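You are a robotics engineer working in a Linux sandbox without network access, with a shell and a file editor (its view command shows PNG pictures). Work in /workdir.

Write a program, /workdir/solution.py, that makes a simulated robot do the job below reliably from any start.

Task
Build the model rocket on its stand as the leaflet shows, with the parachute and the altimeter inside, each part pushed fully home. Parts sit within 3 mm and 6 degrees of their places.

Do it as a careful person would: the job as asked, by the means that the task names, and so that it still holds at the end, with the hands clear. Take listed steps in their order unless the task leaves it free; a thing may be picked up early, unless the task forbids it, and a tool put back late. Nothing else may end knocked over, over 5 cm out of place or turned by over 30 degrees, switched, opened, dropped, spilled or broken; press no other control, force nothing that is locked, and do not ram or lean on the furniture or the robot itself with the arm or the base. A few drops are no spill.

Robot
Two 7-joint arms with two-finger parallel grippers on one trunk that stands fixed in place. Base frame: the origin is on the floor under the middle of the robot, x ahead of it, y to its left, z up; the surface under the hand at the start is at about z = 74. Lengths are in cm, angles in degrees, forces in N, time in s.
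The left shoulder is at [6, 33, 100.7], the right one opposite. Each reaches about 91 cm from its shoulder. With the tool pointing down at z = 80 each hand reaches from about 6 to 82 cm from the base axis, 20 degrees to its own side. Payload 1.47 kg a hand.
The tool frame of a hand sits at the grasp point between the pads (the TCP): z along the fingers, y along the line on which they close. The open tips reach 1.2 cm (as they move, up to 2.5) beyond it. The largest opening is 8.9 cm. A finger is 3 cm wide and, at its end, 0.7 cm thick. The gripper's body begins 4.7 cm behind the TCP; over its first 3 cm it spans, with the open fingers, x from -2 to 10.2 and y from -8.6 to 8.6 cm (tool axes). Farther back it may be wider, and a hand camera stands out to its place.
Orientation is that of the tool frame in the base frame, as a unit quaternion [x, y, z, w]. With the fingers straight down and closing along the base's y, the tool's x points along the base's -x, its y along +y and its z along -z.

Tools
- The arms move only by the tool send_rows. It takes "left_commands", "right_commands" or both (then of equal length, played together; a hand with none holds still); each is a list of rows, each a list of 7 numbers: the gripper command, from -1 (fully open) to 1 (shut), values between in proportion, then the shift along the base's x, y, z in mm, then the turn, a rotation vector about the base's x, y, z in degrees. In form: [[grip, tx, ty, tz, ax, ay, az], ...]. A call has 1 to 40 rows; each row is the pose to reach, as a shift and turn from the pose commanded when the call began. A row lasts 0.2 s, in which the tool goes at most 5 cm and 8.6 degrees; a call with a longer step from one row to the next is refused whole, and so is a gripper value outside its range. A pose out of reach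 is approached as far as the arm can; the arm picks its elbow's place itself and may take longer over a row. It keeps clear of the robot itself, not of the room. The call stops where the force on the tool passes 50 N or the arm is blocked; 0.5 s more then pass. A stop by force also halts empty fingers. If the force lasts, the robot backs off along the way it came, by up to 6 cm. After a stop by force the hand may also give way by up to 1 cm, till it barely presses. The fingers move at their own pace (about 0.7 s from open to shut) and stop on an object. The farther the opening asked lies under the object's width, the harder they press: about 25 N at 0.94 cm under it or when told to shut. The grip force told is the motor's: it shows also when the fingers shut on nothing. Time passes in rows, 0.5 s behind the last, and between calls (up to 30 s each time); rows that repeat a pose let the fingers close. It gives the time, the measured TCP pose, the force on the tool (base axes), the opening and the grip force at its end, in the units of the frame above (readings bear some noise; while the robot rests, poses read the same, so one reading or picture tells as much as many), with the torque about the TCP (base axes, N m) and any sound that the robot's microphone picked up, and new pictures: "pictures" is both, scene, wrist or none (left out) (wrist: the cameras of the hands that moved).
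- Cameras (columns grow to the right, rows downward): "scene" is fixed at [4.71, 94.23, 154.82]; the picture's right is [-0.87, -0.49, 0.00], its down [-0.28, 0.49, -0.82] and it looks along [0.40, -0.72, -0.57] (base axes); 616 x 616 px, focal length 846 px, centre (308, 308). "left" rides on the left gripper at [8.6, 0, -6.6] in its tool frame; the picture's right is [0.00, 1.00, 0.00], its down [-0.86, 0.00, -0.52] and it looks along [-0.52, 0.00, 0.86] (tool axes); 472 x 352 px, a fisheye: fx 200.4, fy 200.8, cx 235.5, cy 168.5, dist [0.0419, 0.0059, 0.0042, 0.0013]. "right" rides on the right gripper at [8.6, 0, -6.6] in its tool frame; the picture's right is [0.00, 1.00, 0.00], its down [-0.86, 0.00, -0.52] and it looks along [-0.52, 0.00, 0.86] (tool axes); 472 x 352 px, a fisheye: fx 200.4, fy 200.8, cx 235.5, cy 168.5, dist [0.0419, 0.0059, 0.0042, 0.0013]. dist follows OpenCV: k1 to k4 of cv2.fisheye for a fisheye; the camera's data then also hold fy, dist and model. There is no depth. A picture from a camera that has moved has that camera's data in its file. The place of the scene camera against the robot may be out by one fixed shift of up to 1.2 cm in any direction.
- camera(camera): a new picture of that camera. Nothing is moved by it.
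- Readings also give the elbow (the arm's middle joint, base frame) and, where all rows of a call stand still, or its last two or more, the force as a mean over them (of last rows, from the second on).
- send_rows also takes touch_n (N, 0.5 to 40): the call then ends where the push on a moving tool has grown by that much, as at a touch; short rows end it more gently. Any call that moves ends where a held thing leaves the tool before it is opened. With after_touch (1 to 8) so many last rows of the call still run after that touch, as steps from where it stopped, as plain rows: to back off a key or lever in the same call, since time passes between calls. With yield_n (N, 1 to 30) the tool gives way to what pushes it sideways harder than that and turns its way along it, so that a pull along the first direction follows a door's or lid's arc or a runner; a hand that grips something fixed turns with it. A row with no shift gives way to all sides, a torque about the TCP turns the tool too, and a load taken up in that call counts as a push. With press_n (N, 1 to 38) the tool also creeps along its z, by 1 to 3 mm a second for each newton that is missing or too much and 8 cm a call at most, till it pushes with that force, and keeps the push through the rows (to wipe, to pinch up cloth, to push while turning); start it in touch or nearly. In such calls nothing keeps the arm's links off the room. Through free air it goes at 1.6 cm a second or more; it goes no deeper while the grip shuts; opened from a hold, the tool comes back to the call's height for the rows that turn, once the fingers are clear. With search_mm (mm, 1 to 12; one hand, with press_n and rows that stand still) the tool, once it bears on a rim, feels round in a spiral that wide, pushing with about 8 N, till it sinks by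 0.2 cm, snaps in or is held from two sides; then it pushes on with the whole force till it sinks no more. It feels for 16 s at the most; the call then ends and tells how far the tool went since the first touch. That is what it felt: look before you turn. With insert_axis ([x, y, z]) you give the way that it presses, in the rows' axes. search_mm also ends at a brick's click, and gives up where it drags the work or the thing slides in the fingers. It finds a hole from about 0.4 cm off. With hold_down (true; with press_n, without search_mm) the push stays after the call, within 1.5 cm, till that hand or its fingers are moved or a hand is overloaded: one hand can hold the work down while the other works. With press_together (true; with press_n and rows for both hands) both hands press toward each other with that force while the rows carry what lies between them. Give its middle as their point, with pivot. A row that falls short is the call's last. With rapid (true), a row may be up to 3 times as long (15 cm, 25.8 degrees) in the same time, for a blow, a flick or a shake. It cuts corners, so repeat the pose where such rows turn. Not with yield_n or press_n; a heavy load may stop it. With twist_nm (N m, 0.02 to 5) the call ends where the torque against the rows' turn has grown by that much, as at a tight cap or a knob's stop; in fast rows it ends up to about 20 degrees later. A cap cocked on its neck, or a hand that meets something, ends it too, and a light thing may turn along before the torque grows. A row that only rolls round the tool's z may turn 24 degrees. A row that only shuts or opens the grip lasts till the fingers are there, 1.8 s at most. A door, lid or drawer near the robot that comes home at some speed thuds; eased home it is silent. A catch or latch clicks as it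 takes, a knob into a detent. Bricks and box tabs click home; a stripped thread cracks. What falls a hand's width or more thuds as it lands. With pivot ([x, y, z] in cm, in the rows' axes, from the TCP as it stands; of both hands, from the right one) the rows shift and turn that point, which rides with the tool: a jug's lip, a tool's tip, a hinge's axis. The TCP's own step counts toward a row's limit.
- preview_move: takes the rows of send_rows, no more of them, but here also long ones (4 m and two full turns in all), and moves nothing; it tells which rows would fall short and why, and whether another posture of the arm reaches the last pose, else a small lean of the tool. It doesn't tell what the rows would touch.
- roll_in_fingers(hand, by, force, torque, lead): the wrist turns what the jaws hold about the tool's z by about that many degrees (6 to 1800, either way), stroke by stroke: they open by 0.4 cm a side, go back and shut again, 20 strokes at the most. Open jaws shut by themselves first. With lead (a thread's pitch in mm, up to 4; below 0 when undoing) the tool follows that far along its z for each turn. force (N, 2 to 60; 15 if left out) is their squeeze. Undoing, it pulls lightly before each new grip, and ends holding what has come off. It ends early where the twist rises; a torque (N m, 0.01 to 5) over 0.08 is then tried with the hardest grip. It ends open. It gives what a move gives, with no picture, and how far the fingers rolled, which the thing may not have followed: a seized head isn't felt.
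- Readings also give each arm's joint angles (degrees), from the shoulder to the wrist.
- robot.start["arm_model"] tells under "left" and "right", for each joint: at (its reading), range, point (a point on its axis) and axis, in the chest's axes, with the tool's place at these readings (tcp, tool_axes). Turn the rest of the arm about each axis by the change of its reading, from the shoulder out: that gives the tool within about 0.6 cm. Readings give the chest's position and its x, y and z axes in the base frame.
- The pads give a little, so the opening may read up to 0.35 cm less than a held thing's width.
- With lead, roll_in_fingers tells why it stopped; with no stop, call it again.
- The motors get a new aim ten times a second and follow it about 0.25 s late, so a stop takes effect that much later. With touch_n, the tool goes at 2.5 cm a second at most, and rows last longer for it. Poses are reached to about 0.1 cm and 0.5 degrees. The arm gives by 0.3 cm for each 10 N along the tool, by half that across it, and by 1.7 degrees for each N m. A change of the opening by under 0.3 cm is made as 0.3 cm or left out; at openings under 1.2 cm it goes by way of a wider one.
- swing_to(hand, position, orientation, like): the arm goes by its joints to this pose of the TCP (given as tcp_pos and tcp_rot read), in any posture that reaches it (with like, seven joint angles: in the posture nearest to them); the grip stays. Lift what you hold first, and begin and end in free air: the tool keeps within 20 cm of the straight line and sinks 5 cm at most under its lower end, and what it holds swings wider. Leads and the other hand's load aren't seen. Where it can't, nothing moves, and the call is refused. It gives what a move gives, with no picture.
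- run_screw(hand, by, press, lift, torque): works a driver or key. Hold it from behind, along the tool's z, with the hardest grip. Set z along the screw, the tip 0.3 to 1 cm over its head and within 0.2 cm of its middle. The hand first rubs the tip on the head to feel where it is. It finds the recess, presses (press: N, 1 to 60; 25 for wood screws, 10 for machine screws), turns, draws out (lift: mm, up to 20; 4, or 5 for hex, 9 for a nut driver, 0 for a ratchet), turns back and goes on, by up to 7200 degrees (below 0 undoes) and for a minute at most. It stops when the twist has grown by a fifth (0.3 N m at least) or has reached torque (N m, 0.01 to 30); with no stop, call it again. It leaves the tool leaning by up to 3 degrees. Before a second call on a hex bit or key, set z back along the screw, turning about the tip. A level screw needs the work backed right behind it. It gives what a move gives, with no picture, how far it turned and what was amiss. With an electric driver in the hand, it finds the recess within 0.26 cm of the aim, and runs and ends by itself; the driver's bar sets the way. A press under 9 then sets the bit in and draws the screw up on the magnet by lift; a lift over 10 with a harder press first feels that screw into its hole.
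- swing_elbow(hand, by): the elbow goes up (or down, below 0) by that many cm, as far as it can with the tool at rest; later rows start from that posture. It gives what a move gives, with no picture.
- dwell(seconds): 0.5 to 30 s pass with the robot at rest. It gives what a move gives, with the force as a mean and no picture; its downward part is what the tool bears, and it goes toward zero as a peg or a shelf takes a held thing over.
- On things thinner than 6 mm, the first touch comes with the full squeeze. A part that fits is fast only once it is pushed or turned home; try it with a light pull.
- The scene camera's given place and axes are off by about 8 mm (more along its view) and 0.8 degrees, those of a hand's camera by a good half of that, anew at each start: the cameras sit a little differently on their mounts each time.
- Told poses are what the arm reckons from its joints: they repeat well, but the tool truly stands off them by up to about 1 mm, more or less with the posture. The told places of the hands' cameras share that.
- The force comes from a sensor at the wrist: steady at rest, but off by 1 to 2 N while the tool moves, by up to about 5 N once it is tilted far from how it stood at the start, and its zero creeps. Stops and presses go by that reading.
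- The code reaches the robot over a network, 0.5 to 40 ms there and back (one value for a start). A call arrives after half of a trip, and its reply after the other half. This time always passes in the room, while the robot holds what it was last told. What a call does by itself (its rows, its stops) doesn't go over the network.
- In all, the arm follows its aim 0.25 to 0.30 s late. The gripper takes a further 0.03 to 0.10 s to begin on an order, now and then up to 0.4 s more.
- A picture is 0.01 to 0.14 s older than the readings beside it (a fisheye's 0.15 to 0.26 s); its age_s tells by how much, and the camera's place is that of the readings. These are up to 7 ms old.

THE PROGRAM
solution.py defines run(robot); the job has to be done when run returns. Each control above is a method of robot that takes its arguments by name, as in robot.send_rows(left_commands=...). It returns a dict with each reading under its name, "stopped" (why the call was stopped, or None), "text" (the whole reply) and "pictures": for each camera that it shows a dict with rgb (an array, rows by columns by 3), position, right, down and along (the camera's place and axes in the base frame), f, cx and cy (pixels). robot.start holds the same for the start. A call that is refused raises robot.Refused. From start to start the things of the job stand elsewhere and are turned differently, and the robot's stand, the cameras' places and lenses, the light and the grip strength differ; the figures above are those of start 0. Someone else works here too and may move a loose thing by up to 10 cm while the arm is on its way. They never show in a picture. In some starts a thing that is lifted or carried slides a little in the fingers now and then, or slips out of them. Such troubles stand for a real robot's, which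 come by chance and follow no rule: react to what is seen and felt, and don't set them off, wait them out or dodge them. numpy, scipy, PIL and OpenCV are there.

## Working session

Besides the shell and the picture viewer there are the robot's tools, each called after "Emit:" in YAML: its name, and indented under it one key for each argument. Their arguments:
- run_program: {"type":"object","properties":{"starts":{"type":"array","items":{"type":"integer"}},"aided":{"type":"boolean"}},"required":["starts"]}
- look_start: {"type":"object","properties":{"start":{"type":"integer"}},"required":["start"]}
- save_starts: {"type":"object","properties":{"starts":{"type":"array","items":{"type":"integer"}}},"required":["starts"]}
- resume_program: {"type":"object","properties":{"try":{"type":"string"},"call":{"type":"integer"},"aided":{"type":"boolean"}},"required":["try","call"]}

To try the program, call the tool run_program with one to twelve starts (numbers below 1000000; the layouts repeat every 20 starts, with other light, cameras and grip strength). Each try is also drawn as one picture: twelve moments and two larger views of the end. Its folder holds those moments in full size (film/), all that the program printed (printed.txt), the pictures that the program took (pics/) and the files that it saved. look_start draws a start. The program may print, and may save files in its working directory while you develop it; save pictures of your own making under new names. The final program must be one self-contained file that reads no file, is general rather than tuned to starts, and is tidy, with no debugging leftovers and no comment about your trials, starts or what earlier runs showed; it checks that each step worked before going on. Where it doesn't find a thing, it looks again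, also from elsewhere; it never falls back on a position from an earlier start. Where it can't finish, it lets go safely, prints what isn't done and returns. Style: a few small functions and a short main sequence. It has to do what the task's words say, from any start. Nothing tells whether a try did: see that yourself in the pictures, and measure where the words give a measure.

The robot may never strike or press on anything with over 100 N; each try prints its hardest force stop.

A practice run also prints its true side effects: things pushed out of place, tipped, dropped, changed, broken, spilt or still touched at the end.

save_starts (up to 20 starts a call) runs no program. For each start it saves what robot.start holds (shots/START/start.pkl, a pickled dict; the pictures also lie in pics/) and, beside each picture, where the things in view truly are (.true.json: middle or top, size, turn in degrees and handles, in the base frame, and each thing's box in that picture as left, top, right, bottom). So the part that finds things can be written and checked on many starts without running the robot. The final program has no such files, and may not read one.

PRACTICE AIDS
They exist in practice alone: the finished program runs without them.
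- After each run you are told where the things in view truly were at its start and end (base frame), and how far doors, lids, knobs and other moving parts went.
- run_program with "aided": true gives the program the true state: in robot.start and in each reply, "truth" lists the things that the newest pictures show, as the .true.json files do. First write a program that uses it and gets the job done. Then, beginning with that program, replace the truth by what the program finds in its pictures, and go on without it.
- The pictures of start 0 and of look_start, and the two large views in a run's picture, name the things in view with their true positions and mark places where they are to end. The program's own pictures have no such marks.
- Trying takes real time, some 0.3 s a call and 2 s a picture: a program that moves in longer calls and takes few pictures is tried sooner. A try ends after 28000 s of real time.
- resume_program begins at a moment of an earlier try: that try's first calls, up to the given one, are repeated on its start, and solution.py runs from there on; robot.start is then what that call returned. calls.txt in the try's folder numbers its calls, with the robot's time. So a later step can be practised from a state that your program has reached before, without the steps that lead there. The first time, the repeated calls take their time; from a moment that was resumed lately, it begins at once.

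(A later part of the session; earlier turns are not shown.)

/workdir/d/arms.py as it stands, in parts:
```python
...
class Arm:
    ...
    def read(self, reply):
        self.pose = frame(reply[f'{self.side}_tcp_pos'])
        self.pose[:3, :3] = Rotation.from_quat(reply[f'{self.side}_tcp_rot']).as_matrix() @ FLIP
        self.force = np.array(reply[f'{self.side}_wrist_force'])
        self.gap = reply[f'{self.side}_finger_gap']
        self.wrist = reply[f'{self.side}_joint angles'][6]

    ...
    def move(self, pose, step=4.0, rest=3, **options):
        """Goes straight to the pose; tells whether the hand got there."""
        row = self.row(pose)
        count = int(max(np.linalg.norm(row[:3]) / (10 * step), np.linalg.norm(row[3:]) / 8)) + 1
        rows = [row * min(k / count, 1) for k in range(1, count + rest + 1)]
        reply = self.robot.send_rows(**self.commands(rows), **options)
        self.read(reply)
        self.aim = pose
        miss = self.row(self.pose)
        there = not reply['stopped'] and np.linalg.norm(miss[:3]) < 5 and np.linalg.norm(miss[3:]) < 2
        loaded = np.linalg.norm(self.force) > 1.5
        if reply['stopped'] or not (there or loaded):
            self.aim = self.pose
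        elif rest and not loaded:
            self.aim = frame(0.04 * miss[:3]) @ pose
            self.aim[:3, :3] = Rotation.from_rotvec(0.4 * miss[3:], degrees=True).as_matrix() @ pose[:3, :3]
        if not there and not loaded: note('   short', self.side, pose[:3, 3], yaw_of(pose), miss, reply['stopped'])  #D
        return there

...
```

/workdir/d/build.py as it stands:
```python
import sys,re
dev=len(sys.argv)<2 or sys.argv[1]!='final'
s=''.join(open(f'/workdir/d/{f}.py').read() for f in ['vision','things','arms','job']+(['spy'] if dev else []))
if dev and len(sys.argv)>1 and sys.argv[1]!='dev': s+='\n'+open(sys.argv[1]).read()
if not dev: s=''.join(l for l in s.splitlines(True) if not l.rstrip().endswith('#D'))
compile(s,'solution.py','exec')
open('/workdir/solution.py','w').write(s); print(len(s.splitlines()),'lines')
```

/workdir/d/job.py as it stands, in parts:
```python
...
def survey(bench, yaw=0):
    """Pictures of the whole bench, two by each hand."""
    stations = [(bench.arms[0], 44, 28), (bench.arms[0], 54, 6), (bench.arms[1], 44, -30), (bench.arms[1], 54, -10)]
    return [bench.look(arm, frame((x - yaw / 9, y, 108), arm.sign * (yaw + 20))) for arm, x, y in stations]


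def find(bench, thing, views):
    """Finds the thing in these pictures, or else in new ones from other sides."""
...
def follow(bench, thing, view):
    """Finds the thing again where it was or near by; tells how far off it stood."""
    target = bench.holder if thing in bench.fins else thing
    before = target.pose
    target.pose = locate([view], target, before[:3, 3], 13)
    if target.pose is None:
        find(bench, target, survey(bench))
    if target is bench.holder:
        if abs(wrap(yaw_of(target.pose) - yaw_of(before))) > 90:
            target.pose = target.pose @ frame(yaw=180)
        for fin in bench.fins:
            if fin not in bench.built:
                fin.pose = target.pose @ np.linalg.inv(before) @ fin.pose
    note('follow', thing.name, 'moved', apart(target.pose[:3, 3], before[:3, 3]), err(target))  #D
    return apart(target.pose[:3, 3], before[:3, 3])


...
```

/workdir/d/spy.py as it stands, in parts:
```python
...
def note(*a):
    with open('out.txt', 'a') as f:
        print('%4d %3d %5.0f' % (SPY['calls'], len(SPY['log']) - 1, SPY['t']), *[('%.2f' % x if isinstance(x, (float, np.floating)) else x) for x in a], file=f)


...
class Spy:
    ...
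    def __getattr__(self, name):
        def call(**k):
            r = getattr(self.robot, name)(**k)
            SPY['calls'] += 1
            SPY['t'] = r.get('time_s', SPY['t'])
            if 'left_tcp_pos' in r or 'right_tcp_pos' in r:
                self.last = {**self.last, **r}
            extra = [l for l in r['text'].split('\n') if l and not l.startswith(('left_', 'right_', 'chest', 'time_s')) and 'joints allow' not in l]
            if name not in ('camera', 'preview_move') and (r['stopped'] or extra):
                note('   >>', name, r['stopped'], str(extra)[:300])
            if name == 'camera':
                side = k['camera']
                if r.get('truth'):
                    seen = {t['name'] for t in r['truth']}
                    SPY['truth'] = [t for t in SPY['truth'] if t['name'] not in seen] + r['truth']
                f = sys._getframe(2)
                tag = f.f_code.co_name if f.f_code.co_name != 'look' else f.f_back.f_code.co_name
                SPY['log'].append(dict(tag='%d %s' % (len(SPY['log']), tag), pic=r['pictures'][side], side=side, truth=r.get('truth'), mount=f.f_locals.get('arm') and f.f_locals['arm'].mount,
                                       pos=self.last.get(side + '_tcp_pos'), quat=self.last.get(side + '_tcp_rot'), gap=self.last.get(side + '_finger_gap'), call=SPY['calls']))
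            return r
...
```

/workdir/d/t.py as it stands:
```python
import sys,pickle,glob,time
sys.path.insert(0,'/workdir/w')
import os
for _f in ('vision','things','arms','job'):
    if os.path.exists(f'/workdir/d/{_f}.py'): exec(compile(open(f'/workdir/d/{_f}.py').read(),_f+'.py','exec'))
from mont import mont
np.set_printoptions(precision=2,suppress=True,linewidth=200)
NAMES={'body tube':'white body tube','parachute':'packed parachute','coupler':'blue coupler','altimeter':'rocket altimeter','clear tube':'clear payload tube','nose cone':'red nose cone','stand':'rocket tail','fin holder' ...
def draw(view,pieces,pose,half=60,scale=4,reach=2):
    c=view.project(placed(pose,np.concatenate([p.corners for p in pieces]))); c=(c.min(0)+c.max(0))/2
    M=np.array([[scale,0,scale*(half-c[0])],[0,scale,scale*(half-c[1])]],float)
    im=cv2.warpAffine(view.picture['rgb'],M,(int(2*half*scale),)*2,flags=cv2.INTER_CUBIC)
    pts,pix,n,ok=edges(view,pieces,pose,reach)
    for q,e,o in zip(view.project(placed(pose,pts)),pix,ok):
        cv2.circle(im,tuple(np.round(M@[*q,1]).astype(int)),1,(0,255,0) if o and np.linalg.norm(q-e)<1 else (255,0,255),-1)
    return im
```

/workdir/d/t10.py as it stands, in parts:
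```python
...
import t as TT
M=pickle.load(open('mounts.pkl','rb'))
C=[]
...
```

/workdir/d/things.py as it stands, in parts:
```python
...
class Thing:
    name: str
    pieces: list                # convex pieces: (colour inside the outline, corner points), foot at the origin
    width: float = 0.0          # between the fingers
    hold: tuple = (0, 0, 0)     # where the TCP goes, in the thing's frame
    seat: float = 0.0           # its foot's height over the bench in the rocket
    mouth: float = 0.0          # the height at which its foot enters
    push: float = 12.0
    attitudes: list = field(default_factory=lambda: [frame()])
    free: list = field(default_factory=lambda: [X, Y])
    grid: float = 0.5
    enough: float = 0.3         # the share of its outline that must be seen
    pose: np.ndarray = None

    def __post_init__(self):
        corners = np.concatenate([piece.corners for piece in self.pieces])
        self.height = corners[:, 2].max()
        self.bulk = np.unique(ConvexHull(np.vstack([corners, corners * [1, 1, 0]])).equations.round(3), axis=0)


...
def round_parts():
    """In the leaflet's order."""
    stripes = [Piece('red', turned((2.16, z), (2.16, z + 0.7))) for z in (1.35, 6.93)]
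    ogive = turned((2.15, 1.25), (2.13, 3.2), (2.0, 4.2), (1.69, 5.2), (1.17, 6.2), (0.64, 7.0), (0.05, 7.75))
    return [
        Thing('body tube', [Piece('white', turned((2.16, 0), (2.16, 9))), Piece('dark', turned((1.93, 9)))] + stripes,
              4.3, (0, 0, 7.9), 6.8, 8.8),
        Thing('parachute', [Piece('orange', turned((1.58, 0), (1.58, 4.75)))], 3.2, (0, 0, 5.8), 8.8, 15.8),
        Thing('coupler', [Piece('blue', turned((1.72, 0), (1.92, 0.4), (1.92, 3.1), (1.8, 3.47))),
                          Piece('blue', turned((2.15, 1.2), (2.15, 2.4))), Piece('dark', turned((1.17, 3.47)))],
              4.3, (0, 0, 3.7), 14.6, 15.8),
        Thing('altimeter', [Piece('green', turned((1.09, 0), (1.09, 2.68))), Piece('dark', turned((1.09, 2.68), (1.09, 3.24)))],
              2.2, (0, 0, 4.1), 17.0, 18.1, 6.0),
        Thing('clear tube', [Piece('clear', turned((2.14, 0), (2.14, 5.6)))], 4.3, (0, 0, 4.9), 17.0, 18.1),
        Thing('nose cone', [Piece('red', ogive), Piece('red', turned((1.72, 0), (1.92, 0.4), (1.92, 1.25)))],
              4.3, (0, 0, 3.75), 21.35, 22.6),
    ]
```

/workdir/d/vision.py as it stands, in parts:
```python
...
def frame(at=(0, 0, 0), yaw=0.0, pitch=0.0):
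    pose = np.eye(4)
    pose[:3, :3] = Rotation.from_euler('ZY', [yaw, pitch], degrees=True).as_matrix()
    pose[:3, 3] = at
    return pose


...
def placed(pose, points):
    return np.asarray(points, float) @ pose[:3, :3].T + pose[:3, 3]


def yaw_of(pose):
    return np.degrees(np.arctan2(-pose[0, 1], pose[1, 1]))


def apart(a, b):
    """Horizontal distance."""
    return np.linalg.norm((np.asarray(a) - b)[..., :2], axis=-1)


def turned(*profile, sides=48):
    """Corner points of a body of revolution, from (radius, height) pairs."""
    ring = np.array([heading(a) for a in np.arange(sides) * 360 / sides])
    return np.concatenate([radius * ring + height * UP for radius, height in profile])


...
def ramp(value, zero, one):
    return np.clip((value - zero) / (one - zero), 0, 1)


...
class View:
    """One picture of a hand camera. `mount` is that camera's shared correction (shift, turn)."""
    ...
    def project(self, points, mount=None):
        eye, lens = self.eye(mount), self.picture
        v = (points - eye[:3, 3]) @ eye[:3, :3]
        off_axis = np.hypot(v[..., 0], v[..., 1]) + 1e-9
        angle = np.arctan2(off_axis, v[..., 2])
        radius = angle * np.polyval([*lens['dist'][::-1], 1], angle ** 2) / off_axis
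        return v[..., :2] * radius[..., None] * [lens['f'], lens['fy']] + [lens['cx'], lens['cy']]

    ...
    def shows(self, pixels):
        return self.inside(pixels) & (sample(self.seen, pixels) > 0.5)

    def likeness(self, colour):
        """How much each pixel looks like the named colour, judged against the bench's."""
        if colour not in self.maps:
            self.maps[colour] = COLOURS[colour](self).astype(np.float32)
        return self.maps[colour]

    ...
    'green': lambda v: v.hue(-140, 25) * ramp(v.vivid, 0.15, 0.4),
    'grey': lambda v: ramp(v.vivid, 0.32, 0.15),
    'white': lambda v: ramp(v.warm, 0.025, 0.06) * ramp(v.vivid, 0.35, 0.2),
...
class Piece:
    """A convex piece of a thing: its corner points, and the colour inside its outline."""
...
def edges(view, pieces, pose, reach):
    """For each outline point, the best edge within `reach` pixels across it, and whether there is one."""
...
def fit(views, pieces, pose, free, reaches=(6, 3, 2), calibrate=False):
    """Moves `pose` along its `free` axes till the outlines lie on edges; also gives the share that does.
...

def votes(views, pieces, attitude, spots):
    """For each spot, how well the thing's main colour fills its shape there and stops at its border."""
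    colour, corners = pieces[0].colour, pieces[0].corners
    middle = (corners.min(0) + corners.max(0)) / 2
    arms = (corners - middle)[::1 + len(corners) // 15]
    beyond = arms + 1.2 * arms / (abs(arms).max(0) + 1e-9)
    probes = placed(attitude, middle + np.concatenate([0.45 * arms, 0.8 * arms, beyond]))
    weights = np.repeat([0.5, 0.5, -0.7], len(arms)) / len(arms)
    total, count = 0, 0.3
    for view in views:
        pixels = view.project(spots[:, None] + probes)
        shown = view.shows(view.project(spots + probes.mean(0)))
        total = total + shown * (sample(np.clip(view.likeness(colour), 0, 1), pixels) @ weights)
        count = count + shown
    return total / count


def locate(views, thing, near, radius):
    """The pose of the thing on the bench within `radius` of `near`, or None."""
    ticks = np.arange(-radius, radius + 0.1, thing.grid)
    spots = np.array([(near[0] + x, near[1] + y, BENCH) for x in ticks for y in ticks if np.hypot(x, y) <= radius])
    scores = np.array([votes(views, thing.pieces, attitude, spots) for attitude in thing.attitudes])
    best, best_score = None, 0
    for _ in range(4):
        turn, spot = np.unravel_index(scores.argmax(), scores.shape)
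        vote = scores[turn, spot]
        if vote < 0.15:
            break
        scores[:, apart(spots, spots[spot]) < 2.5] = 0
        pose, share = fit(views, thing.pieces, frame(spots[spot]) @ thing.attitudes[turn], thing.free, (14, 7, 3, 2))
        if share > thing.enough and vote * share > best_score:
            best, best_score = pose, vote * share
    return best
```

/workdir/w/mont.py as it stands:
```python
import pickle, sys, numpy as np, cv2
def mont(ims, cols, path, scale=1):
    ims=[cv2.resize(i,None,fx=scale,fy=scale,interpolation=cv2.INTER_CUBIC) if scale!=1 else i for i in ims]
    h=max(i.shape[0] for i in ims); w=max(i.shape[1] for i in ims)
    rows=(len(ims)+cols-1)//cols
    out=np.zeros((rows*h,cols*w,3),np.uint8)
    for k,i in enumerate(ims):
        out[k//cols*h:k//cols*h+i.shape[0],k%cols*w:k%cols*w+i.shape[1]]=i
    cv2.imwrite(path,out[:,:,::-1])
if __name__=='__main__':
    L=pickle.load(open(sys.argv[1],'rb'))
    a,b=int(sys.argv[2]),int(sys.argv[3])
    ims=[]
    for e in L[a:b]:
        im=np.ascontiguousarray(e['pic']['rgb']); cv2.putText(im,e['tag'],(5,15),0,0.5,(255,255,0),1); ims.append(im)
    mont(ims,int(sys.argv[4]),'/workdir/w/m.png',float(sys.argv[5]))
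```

Emit:
run_program:
  starts: [0,10]
  aided: true

```text
start 0: the program ran to its end; ended at 148 s after 105 calls; force stops 0; side effects: none; picture: runs/012_start0/film.png
truly, at the start (base frame, cm): rocket fin middle [54.6, 33.1, 77.3], turned -1.0 degrees; rocket fin middle [54.5, 28.6, 77.3], turned -1.0 degrees; rocket fin middle [54.5, 24.1, 77.3], turned -1.0 degrees; white body tube middle [64.9, 8.5, 78.5], turned 90.0 degrees; packed parachute middle [57.6, -4.2, 76.4], turned -96.0 degrees; blue coupler middle [41.5, -1.3, 75.7], turned 0.0 degrees; rocket altimeter middle [59.5, 11.6, 75.7], turned 178.0 degrees; clear payload tube middle [53.8, -16.8, 76.8], turned -74.0 degrees; red nose cone middle [47.5, 15.7, 77.8], turned -16.0 degrees; rocket tail middle [53.1, 4.0, 79.0], turned -90.0 degrees; fin holder middle [54.4, 28.7, 74.9], turned -91.0 degrees; folded teal t-shirt middle [48.8, 54.8, 77.1], turned -89.0 degrees; folded teal t-shirt middle [49.1, 55.2, 75.0], turned -91.0 degrees; rocket leaflet middle [83.7, -1.8, 87.3], turned -85.0 degrees
truly, at the end (base frame, cm): rocket fin middle [54.6, 33.1, 77.3], turned -1.0 degrees; rocket fin middle [54.5, 28.6, 77.3], turned -1.0 degrees; rocket fin middle [54.5, 24.1, 77.3], turned -1.0 degrees; white body tube middle [64.9, 8.5, 78.5], turned 90.0 degrees; packed parachute middle [41.1, -10.2, 76.4], turned -111.0 degrees; blue coupler middle [41.5, -1.3, 75.7], turned 0.0 degrees; rocket altimeter middle [59.5, 11.6, 75.7], turned 178.0 degrees; clear payload tube middle [53.8, -16.8, 76.8], turned -74.0 degrees; red nose cone middle [47.5, 15.7, 77.8], turned -16.0 degrees; rocket tail middle [53.1, 4.0, 79.0], turned -90.0 degrees; fin holder middle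 [54.4, 28.7, 74.9], turned -91.0 degrees; rocket leaflet middle [83.7, -1.8, 87.3], turned -85.0 degrees; folded teal t-shirt middle [48.8, 54.8, 77.1], turned -89.0 degrees; folded teal t-shirt middle [49.1, 55.2, 75.0], turned -91.0 degrees
Not done: the fingers met something at the altimeter

start 10: the program ran to its end; ended at 126 s after 87 calls; force stops 0; side effects: none; picture: runs/012_start10/film.png
truly, at the start (base frame, cm): rocket fin middle [38.5, 0.6, 77.3], turned 2.0 degrees; rocket fin middle [38.6, -3.9, 77.3], turned 2.0 degrees; rocket fin middle [38.8, -8.4, 77.3], turned 2.0 degrees; white body tube middle [53.3, -1.0, 78.5], turned -84.0 degrees; packed parachute middle [53.1, -20.6, 76.4], turned 26.0 degrees; blue coupler middle [46.1, -26.4, 75.7], turned -115.0 degrees; rocket altimeter middle [55.2, -10.3, 75.7], turned 171.0 degrees; clear payload tube middle [39.9, -33.9, 76.8], turned -121.0 degrees; red nose cone middle [30.8, 19.6, 77.8], turned 46.0 degrees; rocket tail middle [48.1, -11.0, 79.0], turned -90.0 degrees; fin holder middle [38.5, -3.9, 74.9], turned -88.0 degrees; folded teal t-shirt middle [43.8, 39.8, 77.1], turned -89.0 degrees; rocket leaflet middle [79.0, -19.8, 87.3], turned -78.0 degrees; folded teal t-shirt middle [44.1, 40.2, 75.0], turned -91.0 degrees
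truly, at the end (base frame, cm): rocket fin middle [38.5, 0.6, 77.3], turned 2.0 degrees; rocket fin middle [38.6, -3.9, 77.3], turned 2.0 degrees; rocket fin middle [38.8, -8.4, 77.3], turned 2.0 degrees; white body tube middle [53.3, -1.0, 78.5], turned -84.0 degrees; packed parachute middle [53.1, -20.6, 76.4], turned 26.0 degrees; blue coupler middle [46.1, -26.4, 75.7], turned -115.0 degrees; rocket altimeter middle [55.2, -10.3, 75.7], turned 171.0 degrees; clear payload tube middle [39.9, -33.9, 76.8], turned -121.0 degrees; red nose cone middle [30.8, 19.6, 77.8], turned 46.0 degrees; rocket tail middle [48.1, -11.0, 79.0], turned -90.0 degrees; fin holder middle [38.5, -3.9, 74.9], turned -88.0 degrees; rocket leaflet middle [79.0, -19.8, 87.3], turned -78.0 degrees; folded teal t-shirt middle [43.8, 39.8, 77.1], turned -89.0 degrees; folded teal t-shirt middle [44.1, 40.2, 75.0], turned -91.0 degrees
Not done: the fingers met something at the altimeter
```

```bash
cd /workdir; tail -n +12 runs/012_start0/out.txt | cut -c1-250; tail -n +12 runs/012_start10/out.txt | cut -c1-250
```

```text
  63  17    80 grasp parachute left yaw -105.00 lean 1.00 cost 0.11 room 1.77
  66  18    92 follow parachute moved 0.20 err [-0.12  0.21 -0.03] true [57.6, -4.2, 76.4] tilt 0
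  69  19    96 at parachute 0.67 [-0.07  0.    0.  ] err [-0.12  0.21 -0.03] true [57.6, -4.2, 76.4] tilt 0
  70  19    98 shut 3.23 [-0.2 -0.1  0.2]
  72  20   100 in hand parachute 0.76 [ 0.64 -0.   -0.06] [-0.   -9.62  0.  ] gap 3.23
  72  20   100 aside parachute [41.06 -9.84 74.  ] -120.00
  76  21   104 in hand parachute 0.64 [0.63 0.   0.02] [ -0.   -11.21  -0.  ] gap 3.23
  77  21   106    >> send_rows stopped in row 7 (left hand): the force on the tool changed by as much as was asked; the commanded pose now lies on the row's line, as far along as the tool got ["stopped in row 7 (left hand): the force on the tool chan
  77  21   106    short left [41.03 -9.88 79.32] -120.00 [ 0.56 -0.39  5.3  -0.2  -0.11  0.1 ] stopped in row 7 (left hand): the force on the tool changed by as much as was asked; the commanded pose now lies on the row's line, as far along as the too
  77  21   106 set down [41.13 -9.9  74.03] [-0.1  0.   0.2]
  80  21   110 grasp altimeter left yaw -60.00 lean 1.00 cost 1.92 room 1.00
 101  26   141 found altimeter None err [-0.24 -0.07 -0.08] true [59.5, 11.6, 75.7] tilt 0
 101  26   141 follow altimeter moved 0.02 err [-0.24 -0.07 -0.08] true [59.5, 11.6, 75.7] tilt 0
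 102  26   147    >> send_rows None ['left hand out of reach, approached as far as the arm can: row 15 (row 15: joint 7 at its end (1 is at the shoulder); short by 0.8 cm and 2.0 degrees)']
 102  26   147    short left [59.26 11.53 80.24] -60.00 [-2.65  4.76  4.8  -0.04  0.16  2.36] None
 103  26   148    >> send_rows None ['left hand out of reach, approached as far as the arm can: row 1 (row 1: joint 7 at its end (1 is at the shoulder); short by 0.6 cm and 1.0 degrees)']
 103  26   148    short left [59.26 11.53 78.1 ] -60.00 [-1.95  5.66 24.   -0.1   0.06  2.26] None
 103  26   148 TROUBLE the fingers met something at the altimeter
 105  28   148 NoneType: None

  64  17    84 grasp altimeter left yaw -165.00 lean 1.00 cost 1.20 room 1.00
  83  22   121 found altimeter None err [-0.09 -0.01 -0.08] true [55.2, -10.3, 75.7] tilt 0
  83  22   121 follow altimeter moved 0.04 err [-0.09 -0.01 -0.08] true [55.2, -10.3, 75.7] tilt 0
  84  22   125    >> send_rows None ['left hand out of reach, approached as far as the arm can: row 14 (row 14: the arm would meet the other arm; short by 2.0 cm and 4.0 degrees)']
  84  22   125    short left [ 55.11 -10.31  80.24] -165.00 [-23.2  104.29  74.4    0.13  -0.1  -27.97] None
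  85  22   126    >> send_rows None ['left hand out of reach, approached as far as the arm can: row 1 (row 1: the arm would meet the other arm; short by 1.0 cm and 2.0 degrees)']
  85  22   126    short left [ 55.11 -10.31  78.1 ] -165.00 [-23.3  104.79  95.8    0.13  -0.1  -28.1 ] None
  85  22   126 TROUBLE the fingers met something at the altimeter
  87  24   126 NoneType: None
```

```bash
cd /workdir; cat > d/v.py <<'E'
# usage: v.py [crop|full] scale cols run:idx,idx ...
import sys,pickle,glob,cv2,numpy as np
sys.path.insert(0,'/workdir/w')
from mont import mont
mode,scale,cols=sys.argv[1],float(sys.argv[2]),int(sys.argv[3]); ims=[]
for a in sys.argv[4:]:
    r,idx=a.split(':'); n,s=r.split('_'); L=pickle.load(open(f'/workdir/runs/{int(n):03d}_start{s}/log.pkl','rb'))
    for i in idx.split(','):
        for k in (range(int(i.split('-')[0]),int(i.split('-')[1])+1) if '-' in i[1:] else [int(i)]):
            if k>=len(L): continue
            e=L[k]; im=e['pic']['rgb']
            if mode=='crop': im=im[100:320,126:346]
            im=cv2.resize(np.ascontiguousarray(im),None,fx=scale,fy=scale,interpolation=cv2.INTER_CUBIC); cv2.putText(im,r+' '+e['tag'],(5,15),0,0.5,(255,255,0),1); ims.append(im)
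mont(ims,cols,'/workdir/w/m.png')
E
python3 d/v.py crop 2 3 12_0:18-22 12_10:18
```

```text
(no output)
```

View /workdir/w/m.png

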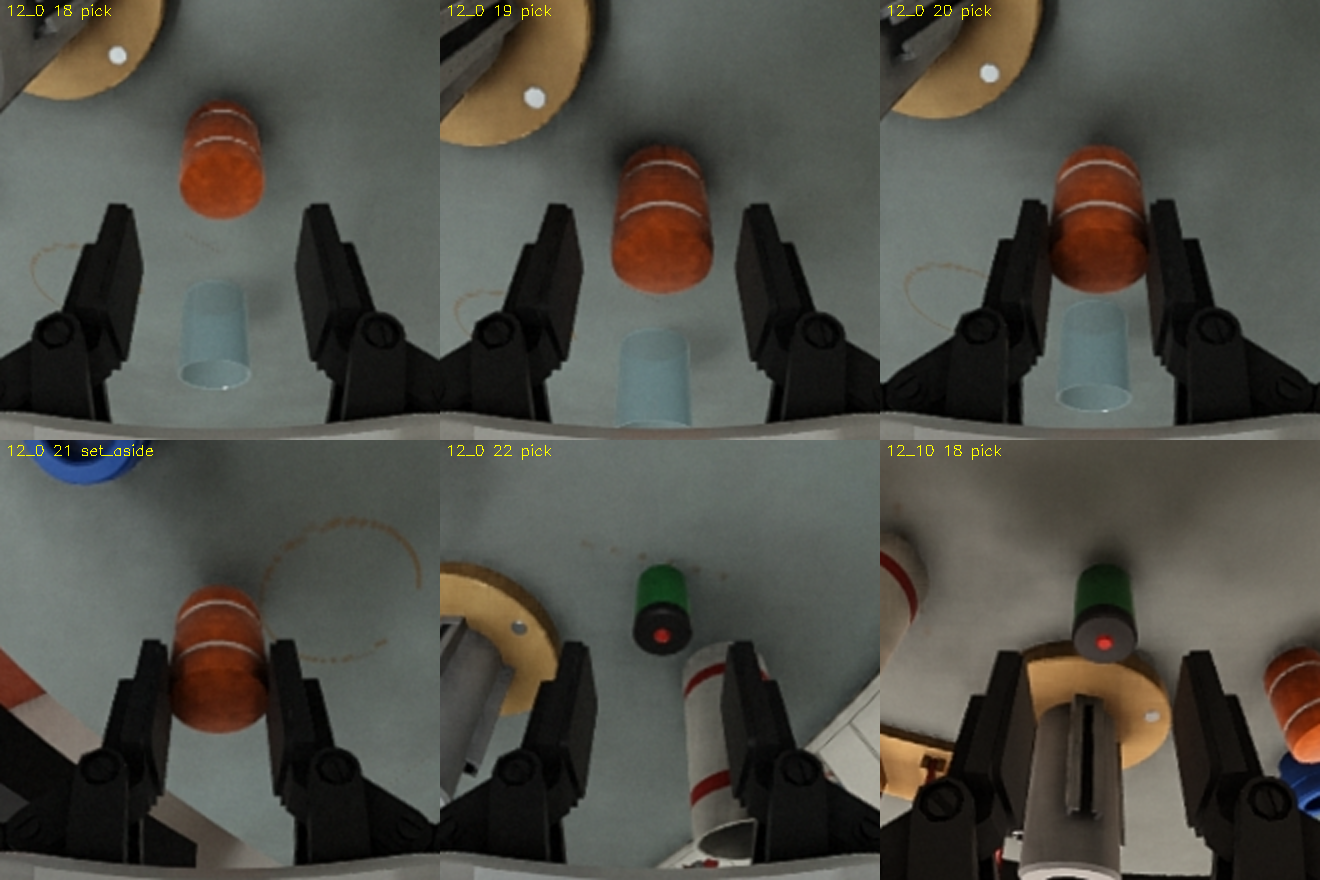

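```bash
cd /workdir; python3 - <<'E'
s=open('d/vision.py').read()
s=s.replace('''    'grey': lambda''','''    'capped green': lambda v: np.maximum(v.likeness('green'), ramp(v.light, -0.3, -0.5) * cv2.dilate(v.likeness('green'), np.ones((25, 25)))),
    'grey': lambda''')
s=s.replace('''def votes(views, pieces, attitude, spots):
    """For each spot, how well the thing's main colour fills its shape there and stops at its border."""
    colour, corners = pieces[0].colour, pieces[0].corners
''','''def votes(views, thing, attitude, spots):
    """For each spot, how well the thing's colour fills its shape there and stops at its border."""
    colour, corners = thing.colour or thing.pieces[0].colour, thing.corners
''')
s=s.replace("shown = view.shows(view.project(spots + probes.mean(0)))","shown = view.shows(pixels[:, weights > 0]).mean(1) > 0.3")
s=s.replace("votes(views, thing.pieces, attitude, spots) for","votes(views, thing, attitude, spots) for")
open('d/vision.py','w').write(s)
s=open('d/things.py').read()
s=s.replace('''        corners = np.concatenate([piece.corners for piece in self.pieces])
        self.height = corners[:, 2].max()
        self.bulk = np.unique(ConvexHull(np.vstack([corners, corners * [1, 1, 0]])).equations.round(3), axis=0)
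''','''        self.corners = np.concatenate([piece.corners for piece in self.pieces if piece.colour != 'dark'])
        self.height = self.corners[:, 2].max()
        self.bulk = np.unique(ConvexHull(np.vstack([self.corners, self.corners * [1, 1, 0]])).equations.round(3), axis=0)
''').replace(" if piece.colour != 'dark'","")
s=s.replace("    grid: float = 0.5\n","    colour: str = None          # by which it is sought, if not that of its first piece\n    grid: float = 0.5\n")
s=s.replace('''Piece('dark', turned((1.09, 2.68), (1.09, 3.24)))],
              2.2, (0, 0, 4.1), 17.0, 18.1, 6.0),''','''Piece('dark', turned((1.09, 2.68), (1.09, 3.24))),
                            Piece('red', turned((0.27, 3.3)))],
              2.2, (0, 0, 4.1), 17.0, 18.1, 6.0, colour='capped green'),''')
open('d/things.py','w').write(s)
E
cat > d/t13.py <<'E'
from t import *
from scipy.optimize import minimize
M=pickle.load(open('mounts.pkl','rb'))
def load(n,s): return pickle.load(open(f'/workdir/runs/{n:03d}_start{s}/log.pkl','rb'))
V=[]
for f in sorted({k[0] for k in M}):
    L=pickle.load(open(f,'rb')); T={t['name']:t for e in L for t in e['truth']}
    e=[e for e in L if e['tag']=='look packed parachute'][0]
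    V.append(([View(e['pic'],M[f,e['side']][0])],frame([*T['packed parachute']['centre'][:2],74])))
L=load(12,0); V.append(([View(L[k]['pic'],L[k]['mount']) for k in (18,19)],frame([57.45,-4.0,74])))
def model(p): return [Piece('orange',turned((p[0],0),(p[1],p[2]),(p[1],p[3]),(p[4],4.8)))]
def cost(p):
    m=model(p); c=0
    for v,P in V:
        P,_=fit(v,m,P,[X,Y],(5,2))
        for w in v:
            pts,pix,n,ok=edges(w,m,P,3); r=((w.project(placed(P,pts))-pix)*n).sum(1)
            c+=np.mean(np.where(ok,np.minimum(r*r,1.5),1.5))
    return c
p=np.array([1.3,1.6,0.6,4.3,1.45]); c=cost(p); print(p,c)
for st in (0.15,0.07,0.04):
    for k in range(5):
        for d in (1,-1):
            for _ in range(4):
                q=p.copy(); q[k]+=d*st*(2 if k in(2,3) else 1); c2=cost(q)
                if c2<c: p,c=q,c2
                else: break
    print(p,c)
ims=[draw(v[-1],model(p),fit(v,model(p),P,[X,Y])[0],45,4) for v,P in V[-4:]]
mont(ims,4,'/workdir/w/m.png')
E
cd d; python3 t13.py; python3 t10.py
```

```text
[1.3  1.6  0.6  4.3  1.45] 1.797868686685924
[0.7  1.6  0.6  4.3  1.45] 1.7849982988200652
[0.7  1.6  0.6  4.44 1.45] 1.7667745381952804
[0.66 1.6  0.6  4.36 1.49] 1.7097297828205016
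009_start10/l stand 0.8 0.53/0.24 | fin h 0.2 0.88/0.20 | body  0.2 0.48/0.14 | parac 0.2 0.69/0.31 | coupl 0.2 0.87/0.00 | altim 0.1 0.76/0.16 | clear 0.0 0.68/0.28 | nose  0.1 0.81/0.29 11
      close body  0.1 0.65/0.15 | parac 0.4 0.78/0.00 | coupl 0.3 1.00/0.11 | altim 0.1 0.85/0.00 | clear 0.2 0.71/0.10 | nose  0.1 1.00/0.13
009_start11/l stand 0.8 0.50/0.25 | fin h 0.0 0.88/0.34 | body  0.1 0.46/0.21 | parac 0.1 0.90/0.28 | coupl 0.2 0.91/0.00 | altim 0.1 0.85/0.16 | clear 0.1 0.58/0.19 | nose  0.1 0.98/0.25 10
      close body  0.1 0.75/0.14 | parac 0.3 0.75/0.15 | coupl 0.1 0.99/0.13 | altim 0.1 0.84/0.09 | clear 0.1 0.71/0.15 | nose  0.2 0.96/0.00
009_start13/l stand 0.6 0.64/0.27 | fin h 0.1 0.88/0.32 | body  0.2 0.43/0.13 | parac 0.0 0.63/0.28 | coupl 0.3 0.79/0.00 | altim 0.1 0.70/0.16 | clear 0.3 0.69/0.17 | nose  0.1 0.84/0.24 10
      close body  0.1 0.65/0.07 | parac 0.3 0.78/0.25 | coupl 0.3 0.99/0.00 | altim 0.1 0.83/0.00 | clear 0.2 0.70/0.11 | nose  0.3 0.99/0.16
009_start16/l stand 0.1 0.68/0.22 | fin h 0.1 0.85/0.34 | body  0.1 0.55/0.20 | parac 0.1 0.87/0.27 | coupl 0.1 0.93/0.00 | altim 0.1 0.81/0.17 | clear 0.2 0.77/0.25 | nose  0.1 1.00/0.24 10
      close body  0.0 0.71/0.17 | parac 0.1 0.73/0.00 | coupl 0.1 0.99/0.12 | altim 0.1 0.86/0.22 | clear 0.1 0.82/0.12 | nose  0.1 0.96/0.00
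009_start17/l stand 0.9 0.64/0.27 | fin h 0.1 0.84/0.41 | body  0.1 0.53/0.18 | parac 0.2 0.81/0.22 | coupl 0.2 0.71/0.00 | altim 0.1 0.64/0.13 | clear 0.2 0.70/0.20 | nose  0.2 0.94/0.16 10
      close body  0.1 0.72/0.18 | parac 0.2 0.76/0.00 | coupl 0.1 0.97/0.15 | altim 0.1 0.83/0.00 | clear 0.1 0.74/0.13 | nose  0.2 0.97/0.00
009_start2/lo stand 1.2 0.52/0.28 | fin h 0.1 0.76/0.28 | body  0.3 0.51/0.15 | parac 0.3 0.57/0.28 | coupl 0.3 0.83/0.00 | altim 0.2 0.74/0.14 | clear 0.3 0.80/0.00 | nose  0.1 0.65/0.18 11
      close body  0.1 0.68/0.14 | parac 0.2 0.73/0.14 | coupl 0.2 0.99/0.12 | altim 0.1 0.84/0.00 | clear 0.2 0.81/0.09 | nose  0.1 0.97/0.27
009_start5/lo stand 0.2 0.58/0.29 | fin h 0.1 0.84/0.49 | body  0.1 0.44/0.22 | parac 0.1 0.92/0.38 | coupl 0.1 0.89/0.00 | altim 0.0 0.76/0.12 | clear 0.3 0.66/0.24 | nose  0.1 0.98/0.23 11
      close body  0.1 0.61/0.09 | parac 0.0 0.83/0.00 | coupl 0.1 0.99/0.14 | altim 0.1 0.72/0.10 | clear 0.2 0.84/0.10 | nose  0.1 1.00/0.05
009_start7/lo stand 1.1 0.62/0.30 | fin h 0.1 0.91/0.17 | body  0.1 0.59/0.15 | parac 0.1 0.63/0.27 | coupl 0.1 0.78/0.00 | altim 0.1 0.81/0.14 | clear 0.1 0.59/0.21 | nose  0.1 0.92/0.26 10
      close body  0.1 0.73/0.13 | parac 0.1 0.76/0.33 | coupl 0.2 0.97/0.08 | altim 0.1 0.84/0.00 | clear 0.1 0.75/0.15 | nose  0.1 0.95/0.00
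```

View /workdir/w/m.png

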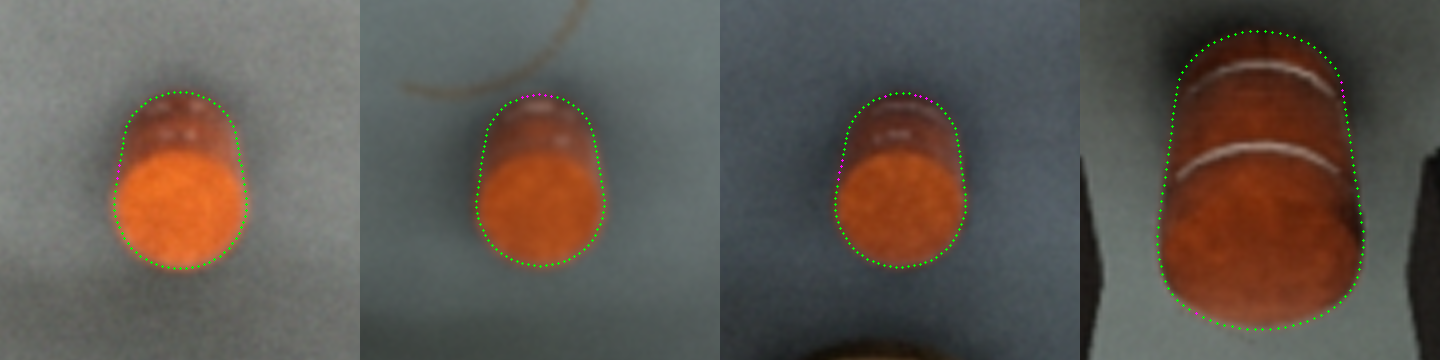

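```bash
cd /workdir; python3 - <<'E'
s=open('d/things.py').read()
s=s.replace("turned((1.58, 0), (1.58, 4.75))","turned((1.25, 0), (1.6, 0.6), (1.6, 4.36), (1.48, 4.8))")
open('d/things.py','w').write(s)
s=open('d/job.py').read()
s=s.replace('''    if target.pose is None:
        find(bench, target, survey(bench))
''','''    seen = target.pose is not None
    if not seen:
        find(bench, target, survey(bench))
''')
s=s.replace("    return apart(target.pose[:3, 3], before[:3, 3])\n","    return apart(target.pose[:3, 3], before[:3, 3]) if seen else 99\n")
open('d/job.py','w').write(s)
s=open('d/spy.py').read()
s=s.replace("note('   >>', name, r['stopped'], str(extra)[:300])","note('   >>', name, str(extra)[:200].replace('the force on the tool changed by as much as was asked','touch').replace('; the commanded pose now lies on the row', '|')[:150])")
open('d/spy.py','w').write(s)
s=open('d/arms.py').read()
s=s.replace("if not there and not loaded: note('   short', self.side, pose[:3, 3], yaw_of(pose), miss, reply['stopped'])","if not there and not loaded and not reply['stopped']: note('   short', self.side, pose[:3, 3], yaw_of(pose), miss)")
open('d/arms.py','w').write(s)
E
python3 d/build.py
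```

```text
837 lines
```

Emit:
run_program:
  starts: [0,10,2]
  aided: true

```text
start 0: the program ran to its end; ended at 163 s after 122 calls; force stops 0; side effects: rkt fin2 is still touched; picture: runs/013_start0/film.png
truly, at the start (base frame, cm): rocket fin middle [54.6, 33.1, 77.3], turned -1.0 degrees; rocket fin middle [54.5, 28.6, 77.3], turned -1.0 degrees; rocket fin middle [54.5, 24.1, 77.3], turned -1.0 degrees; white body tube middle [64.9, 8.5, 78.5], turned 90.0 degrees; packed parachute middle [57.6, -4.2, 76.4], turned -96.0 degrees; blue coupler middle [41.5, -1.3, 75.7], turned 0.0 degrees; rocket altimeter middle [59.5, 11.6, 75.7], turned 178.0 degrees; clear payload tube middle [53.8, -16.8, 76.8], turned -74.0 degrees; red nose cone middle [47.5, 15.7, 77.8], turned -16.0 degrees; rocket tail middle [53.1, 4.0, 79.0], turned -90.0 degrees; fin holder middle [54.4, 28.7, 74.9], turned -91.0 degrees; folded teal t-shirt middle [48.8, 54.8, 77.1], turned -89.0 degrees; folded teal t-shirt middle [49.1, 55.2, 75.0], turned -91.0 degrees; rocket leaflet middle [83.7, -1.8, 87.3], turned -85.0 degrees
truly, at the end (base frame, cm): rocket fin middle [54.6, 33.1, 77.3], turned -1.0 degrees; rocket fin middle [54.5, 28.6, 77.3], turned -1.0 degrees; rocket fin middle [57.5, 3.9, 83.1], turned 0.0 degrees; white body tube middle [64.9, 8.5, 78.5], turned 90.0 degrees; packed parachute middle [41.1, -10.0, 76.4], turned -103.0 degrees; blue coupler middle [41.5, -1.3, 75.7], turned 0.0 degrees; rocket altimeter middle [39.8, 11.5, 75.7], turned 133.0 degrees; clear payload tube middle [53.8, -16.8, 76.8], turned -74.0 degrees; red nose cone middle [47.5, 15.7, 77.8], turned -16.0 degrees; rocket tail middle [53.0, 4.0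, 79.0], turned -90.0 degrees; rocket leaflet middle [83.7, -1.8, 87.3], turned -85.0 degrees; fin holder middle [54.4, 28.7, 74.9], turned -91.0 degrees
Not done: fin 1 did not go home

start 10: the program ran to its end; ended at 184 s after 139 calls; force stops 0; side effects: rkt fin1 is still touched; picture: runs/013_start10/film.png
truly, at the start (base frame, cm): rocket fin middle [38.5, 0.6, 77.3], turned 2.0 degrees; rocket fin middle [38.6, -3.9, 77.3], turned 2.0 degrees; rocket fin middle [38.8, -8.4, 77.3], turned 2.0 degrees; white body tube middle [53.3, -1.0, 78.5], turned -84.0 degrees; packed parachute middle [53.1, -20.6, 76.4], turned 26.0 degrees; blue coupler middle [46.1, -26.4, 75.7], turned -115.0 degrees; rocket altimeter middle [55.2, -10.3, 75.7], turned 171.0 degrees; clear payload tube middle [39.9, -33.9, 76.8], turned -121.0 degrees; red nose cone middle [30.8, 19.6, 77.8], turned 46.0 degrees; rocket tail middle [48.1, -11.0, 79.0], turned -90.0 degrees; fin holder middle [38.5, -3.9, 74.9], turned -88.0 degrees; folded teal t-shirt middle [43.8, 39.8, 77.1], turned -89.0 degrees; rocket leaflet middle [79.0, -19.8, 87.3], turned -78.0 degrees; folded teal t-shirt middle [44.1, 40.2, 75.0], turned -91.0 degrees
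truly, at the end (base frame, cm): rocket fin middle [38.5, 1.0, 77.3], turned 1.0 degrees; rocket fin middle [45.5, -6.9, 83.3], turned 119.0 degrees; rocket fin middle [52.7, -10.9, 78.2], turned 2.0 degrees; white body tube middle [53.3, -1.0, 78.5], turned -84.0 degrees; packed parachute middle [53.1, -20.6, 76.4], turned 26.0 degrees; blue coupler middle [46.1, -26.4, 75.7], turned -115.0 degrees; rocket altimeter middle [47.8, 4.2, 75.7], turned -99.0 degrees; clear payload tube middle [39.9, -33.9, 76.8], turned -121.0 degrees; red nose cone middle [30.8, 19.6, 77.8], turned 46.0 degrees; rocket tail middle [48.1, -11.0, 79.0], turned -87.0 degrees; fin holder middle [38.5, -3.5, 74.9], turned -89.0 degrees; rocket leaflet middle [79.0, -19.8, 87.3], turned -78.0 degrees
Not done: fin 2 did not go home

start 2: the program ran to its end; ended at 223 s after 157 calls; force stops 0; side effects: rkt fin1 is still touched; picture: runs/013_start2/film.png
truly, at the start (base frame, cm): rocket fin middle [40.3, 19.7, 77.3], turned 3.0 degrees; rocket fin middle [40.5, 15.2, 77.3], turned 3.0 degrees; rocket fin middle [40.8, 10.7, 77.3], turned 3.0 degrees; white body tube middle [53.8, 17.0, 78.5], turned 5.0 degrees; packed parachute middle [23.7, -2.2, 76.4], turned 126.0 degrees; blue coupler middle [55.0, -11.3, 75.7], turned -21.0 degrees; rocket altimeter middle [45.4, 27.3, 75.7], turned -119.0 degrees; clear payload tube middle [55.9, 7.3, 76.8], turned 168.0 degrees; red nose cone middle [29.2, 21.5, 77.8], turned -5.0 degrees; folded teal t-shirt middle [38.8, 49.8, 77.1], turned -89.0 degrees; rocket tail middle [43.1, -1.0, 79.0], turned -90.0 degrees; folded teal t-shirt middle [39.1, 50.2, 75.0], turned -91.0 degrees; fin holder middle [40.4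, 15.2, 74.9], turned -87.0 degrees
truly, at the end (base frame, cm): rocket fin middle [40.3, 19.8, 77.3], turned 3.0 degrees; rocket fin middle [40.3, 3.3, 83.1], turned 121.0 degrees; rocket fin middle [47.6, -1.0, 78.2], turned -1.0 degrees; white body tube middle [53.8, 17.0, 78.5], turned 5.0 degrees; packed parachute middle [23.7, -2.2, 76.4], turned 126.0 degrees; blue coupler middle [55.0, -11.3, 75.7], turned -21.0 degrees; rocket altimeter middle [45.4, 27.3, 75.7], turned -119.0 degrees; clear payload tube middle [55.9, 7.3, 76.8], turned 168.0 degrees; red nose cone middle [29.2, 21.5, 77.8], turned -5.0 degrees; rocket tail middle [43.0, -1.0, 79.0], turned -90.0 degrees; fin holder middle [40.4, 15.3, 74.9], turned -87.0 degrees; rocket leaflet middle [74.0, 0.8, 87.3], turned -95.0 degrees; folded teal t-shirt middle [38.8, 49.8, 77.1], turned -89.0 degrees; folded teal t-shirt middle [39.1, 50.2, 75.0], turned -91.0 degrees
Not done: fin 2 did not go home
```

```bash
cd /workdir; for s in 0 10 2; do echo == $s; sed -n '/grasp fin/,$p' runs/013_start$s/out.txt | cut -c1-150 | awk '!/above/ || (/above/ && (++n%100<=100))' | grep -v "above [0-3]\.[0-9]* .*\[ *-\?0\.[0-9]* *-\?0\.[0-9]* *-\?0\.[0-9]* *\]$" ; done
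```

```text
== 0
  99  25   137 grasp fin 1 left yaw 178.96 lean 1.00 cost 4.47 room 0.63
 103  26   141 follow fin 1 moved 0.11 err [-0.14 -0.06 -0.1 ] true [54.4, 28.7, 74.9] tilt 0
 106  27   146 at fin 1 0.88 [ 0.14 -0.05  0.  ] err [-0.21  0.03  0.  ] true [54.5, 24.1, 77.3] tilt 0
 107  27   148 shut 0.40 [-0.1 -0.2 -0.2]
 109  28   149 in hand fin 1 0.42 [-0.41 -0.   -0.17] [-0.   1.5  0. ] gap 0.40
 113  29   154 in hand fin 1 0.45 [-0.16  0.   -0.85] [ 0.   -2.62  0.  ] gap 0.40
 113  29   154 axis 0.39 [-0.04  0.04  0.  ] -0.05
 116  29   159    above 5.56 [ 0.01 -0.  ] [0. 0. 0.]
 117  29   160    above 5.50 [ 0.03 -0.04] [-2.   0.4  3.3]
 118  29   161    above 5.50 [ 0.03 -0.04] [-1.2  0.5  7.1]
 120  30   162 unloaded [-1.3 -0.6 -0.2]
 120  30   162 TROUBLE fin 1 did not go home
 122  32   162 NoneType: None

== 10
  81  21   116 grasp fin 1 left yaw -178.20 lean 1.00 cost 3.64 room 0.46
  85  22   122 follow fin 1 moved 0.25 err [-0.08  0.16 -0.1 ] true [38.5, -3.9, 74.9] tilt 0
  88  23   126 at fin 1 0.85 [ 0.09 -0.02  0.  ] err [-0.14  0.16  0.  ] true [38.8, -8.4, 77.3] tilt 0
  89  23   128 shut 0.40 [-0.1  0.2  0.4]
  91  24   130 in hand fin 1 0.25 [-2.97  0.   -1.17] [-0.    1.39  0.  ] gap 0.40
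  95  25   134 in hand fin 1 0.26 [-3.51 -0.   -1.51] [0.   0.46 0.  ] gap 0.40
  95  25   134 axis 0.40 [-0.01  0.04  0.  ] 0.05
  96  25   136    above 5.58 [-0.02 -0.  ] [0. 0. 0.]
  97  25   138    above 5.28 [-0.01 -0.  ] [-0.4  0.2  0. ]
  98  25   139    above 4.97 [-0.01 -0.01] [-0.1  0.  -0.2]
  99  25   140    above 4.67 [-0.    0.01] [-0.1  0.2  0. ]
 100  25   141    above 4.38 [-0.01 -0.02] [-0.3  0.   0. ]
 107  25   149    above 0.06 [ 0.08 -0.06] [-1.2  0.8  7.8]
 109  26   150 unloaded [-0.1  0.   0.3]
 112  27   154 placed err [ 0.03 -0.03  0.06] true [52.6, -11.0, 78.2] tilt 1
 113  27   154    preview right [38.24 -3.75 78.56] -178.57 right hand would fall short: row 2, 3 (row 2: the arm would meet the other arm; short by 2
 114  27   154 grasp fin 2 left yaw -178.57 lean 1.00 cost 5.09 room 0.63
 118  28   158 follow fin 2 moved 0.22 err [-0.06  0.17 -0.1 ] true [38.5, -3.7, 74.9] tilt 0
 121  29   163 at fin 2 0.81 [ 0.15 -0.05  0.  ] err [-0.04  0.17  0.  ] true [38.6, -3.7, 77.3] tilt 0
 122  29   164 shut 0.40 [-0.2  0.1  0.4]
 124  30   166 in hand fin 2 0.24 [-3.26  0.   -1.43] [ 0.   -2.17  0.  ] gap 0.40
 128  31   173 in hand fin 2 0.36 [-0.09 -0.   -0.43] [-0.   -2.75 -0.  ] gap 0.40
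 128  31   173 axis 0.42 [0.   0.06 0.  ] 1.67
 132  31   179    above 5.58 [-0.01 -0.01] [0. 0. 0.]
 133  31   180    above 5.40 [-0.03 -0.01] [ 0.1 -1.2  0.2]
 134  31   182    above 5.39 [-0.02 -0.  ] [-1.7  0.7  5.1]
 135  31   183    above 5.38 [-0.01  0.01] [-4.1  3.4 10.3]
 137  32   184 unloaded [ 0.3 -1.6  0.4]
 137  32   184 TROUBLE fin 2 did not go home
 139  34   184 NoneType: None

== 2
  97  25   144 grasp fin 1 right yaw -176.92 lean 1.00 cost 3.65 room 0.63
 100  26   155 follow fin 1 moved 0.17 err [-0.12  0.07 -0.1 ] true [40.4, 15.2, 74.9] tilt 0
 103  27   159 at fin 1 0.86 [ 0.17 -0.03  0.  ] err [-0.16  0.09  0.  ] true [40.8, 10.7, 77.3] tilt 0
 104  27   161 shut 0.41 [ 0.1  0.  -0.1]
 106  28   163 in hand fin 1 0.31 [-0.25  0.   -0.13] [ 0.   -0.53  0.  ] gap 0.41
 110  29   167 in hand fin 1 0.43 [-0.19  0.   -0.07] [ 0.   -1.32  0.  ] gap 0.41
 110  29   167 axis 0.37 [-0.02 -0.02  0.  ] 0.03
 114  29   173    above 5.63 [ 0.03 -0.06] [0. 0. 0.]
 115  29   174    above 5.29 [ 0.06 -0.04] [-1.5  0.2  0. ]
 116  29   176    above 5.00 [0.05 0.01] [0.2 0.4 0.3]
 117  29   177    above 4.74 [ 0.04 -0.08] [ 0.7 -0.1  0.4]
 118  29   178    above 4.41 [0.06 0.01] [-0.2 -0.5  0. ]
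 122  29   182    above 1.61 [0.08 0.03] [1.  0.8 0. ]
 123  29   184    above 0.91 [0.08 0.05] [-1.4  0.2  0. ]
 125  29   186    above 0.03 [0.11 0.11] [-2.6 -2.   8.8]
 127  30   187 unloaded [-2.5  0.   0.2]
 130  31   191 placed err [ 0.01 -0.02  0.03] true [47.6, -0.8, 78.2] tilt 1
 131  31   191 grasp fin 2 right yaw -176.89 lean 1.00 cost 4.31 room 0.63
 135  32   196 follow fin 2 moved 0.09 err [-0.12  0.06 -0.1 ] true [40.4, 15.3, 74.9] tilt 0
 138  33   200 at fin 2 0.86 [0.19 0.01 0.  ] err [-0.1  -0.03  0.  ] true [40.5, 15.4, 77.3] tilt 0
 139  33   202 shut 0.41 [-0.1 -0.3  0. ]
 141  34   205 in hand fin 2 0.38 [-0.17  0.   -0.19] [-0.   -3.33 -0.  ] gap 0.41
 145  35   211 in hand fin 2 0.65 [-11.81   0.    -5.83] [-0.   -1.11 -0.  ] gap 0.41
 145  35   211 axis 0.37 [-0.03 -0.02  0.  ] -0.70
 149  35   217    above 5.53 [0.06 0.05] [0. 0. 0.]
 150  35   218    above 5.30 [-0.02  0.03] [ 0.1 -0.2  0. ]
 151  35   220    above 4.98 [-0.01  0.05] [ 0.1  0.  -0.1]
 152  35   221    above 4.95 [0.03 0.13] [-1.4  0.   6. ]
 153  35   222    above 4.93 [0.03 0.19] [-1.8 -0.2 10.9]
 155  36   223 unloaded [ 0.5 -0.1 -0.1]
 155  36   223 TROUBLE fin 2 did not go home
 157  38   223 NoneType: None
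```

```bash
cd /workdir; python3 d/v.py crop 2 3 13_0:27-30 13_2:34,35
```

```text
(no output)
```

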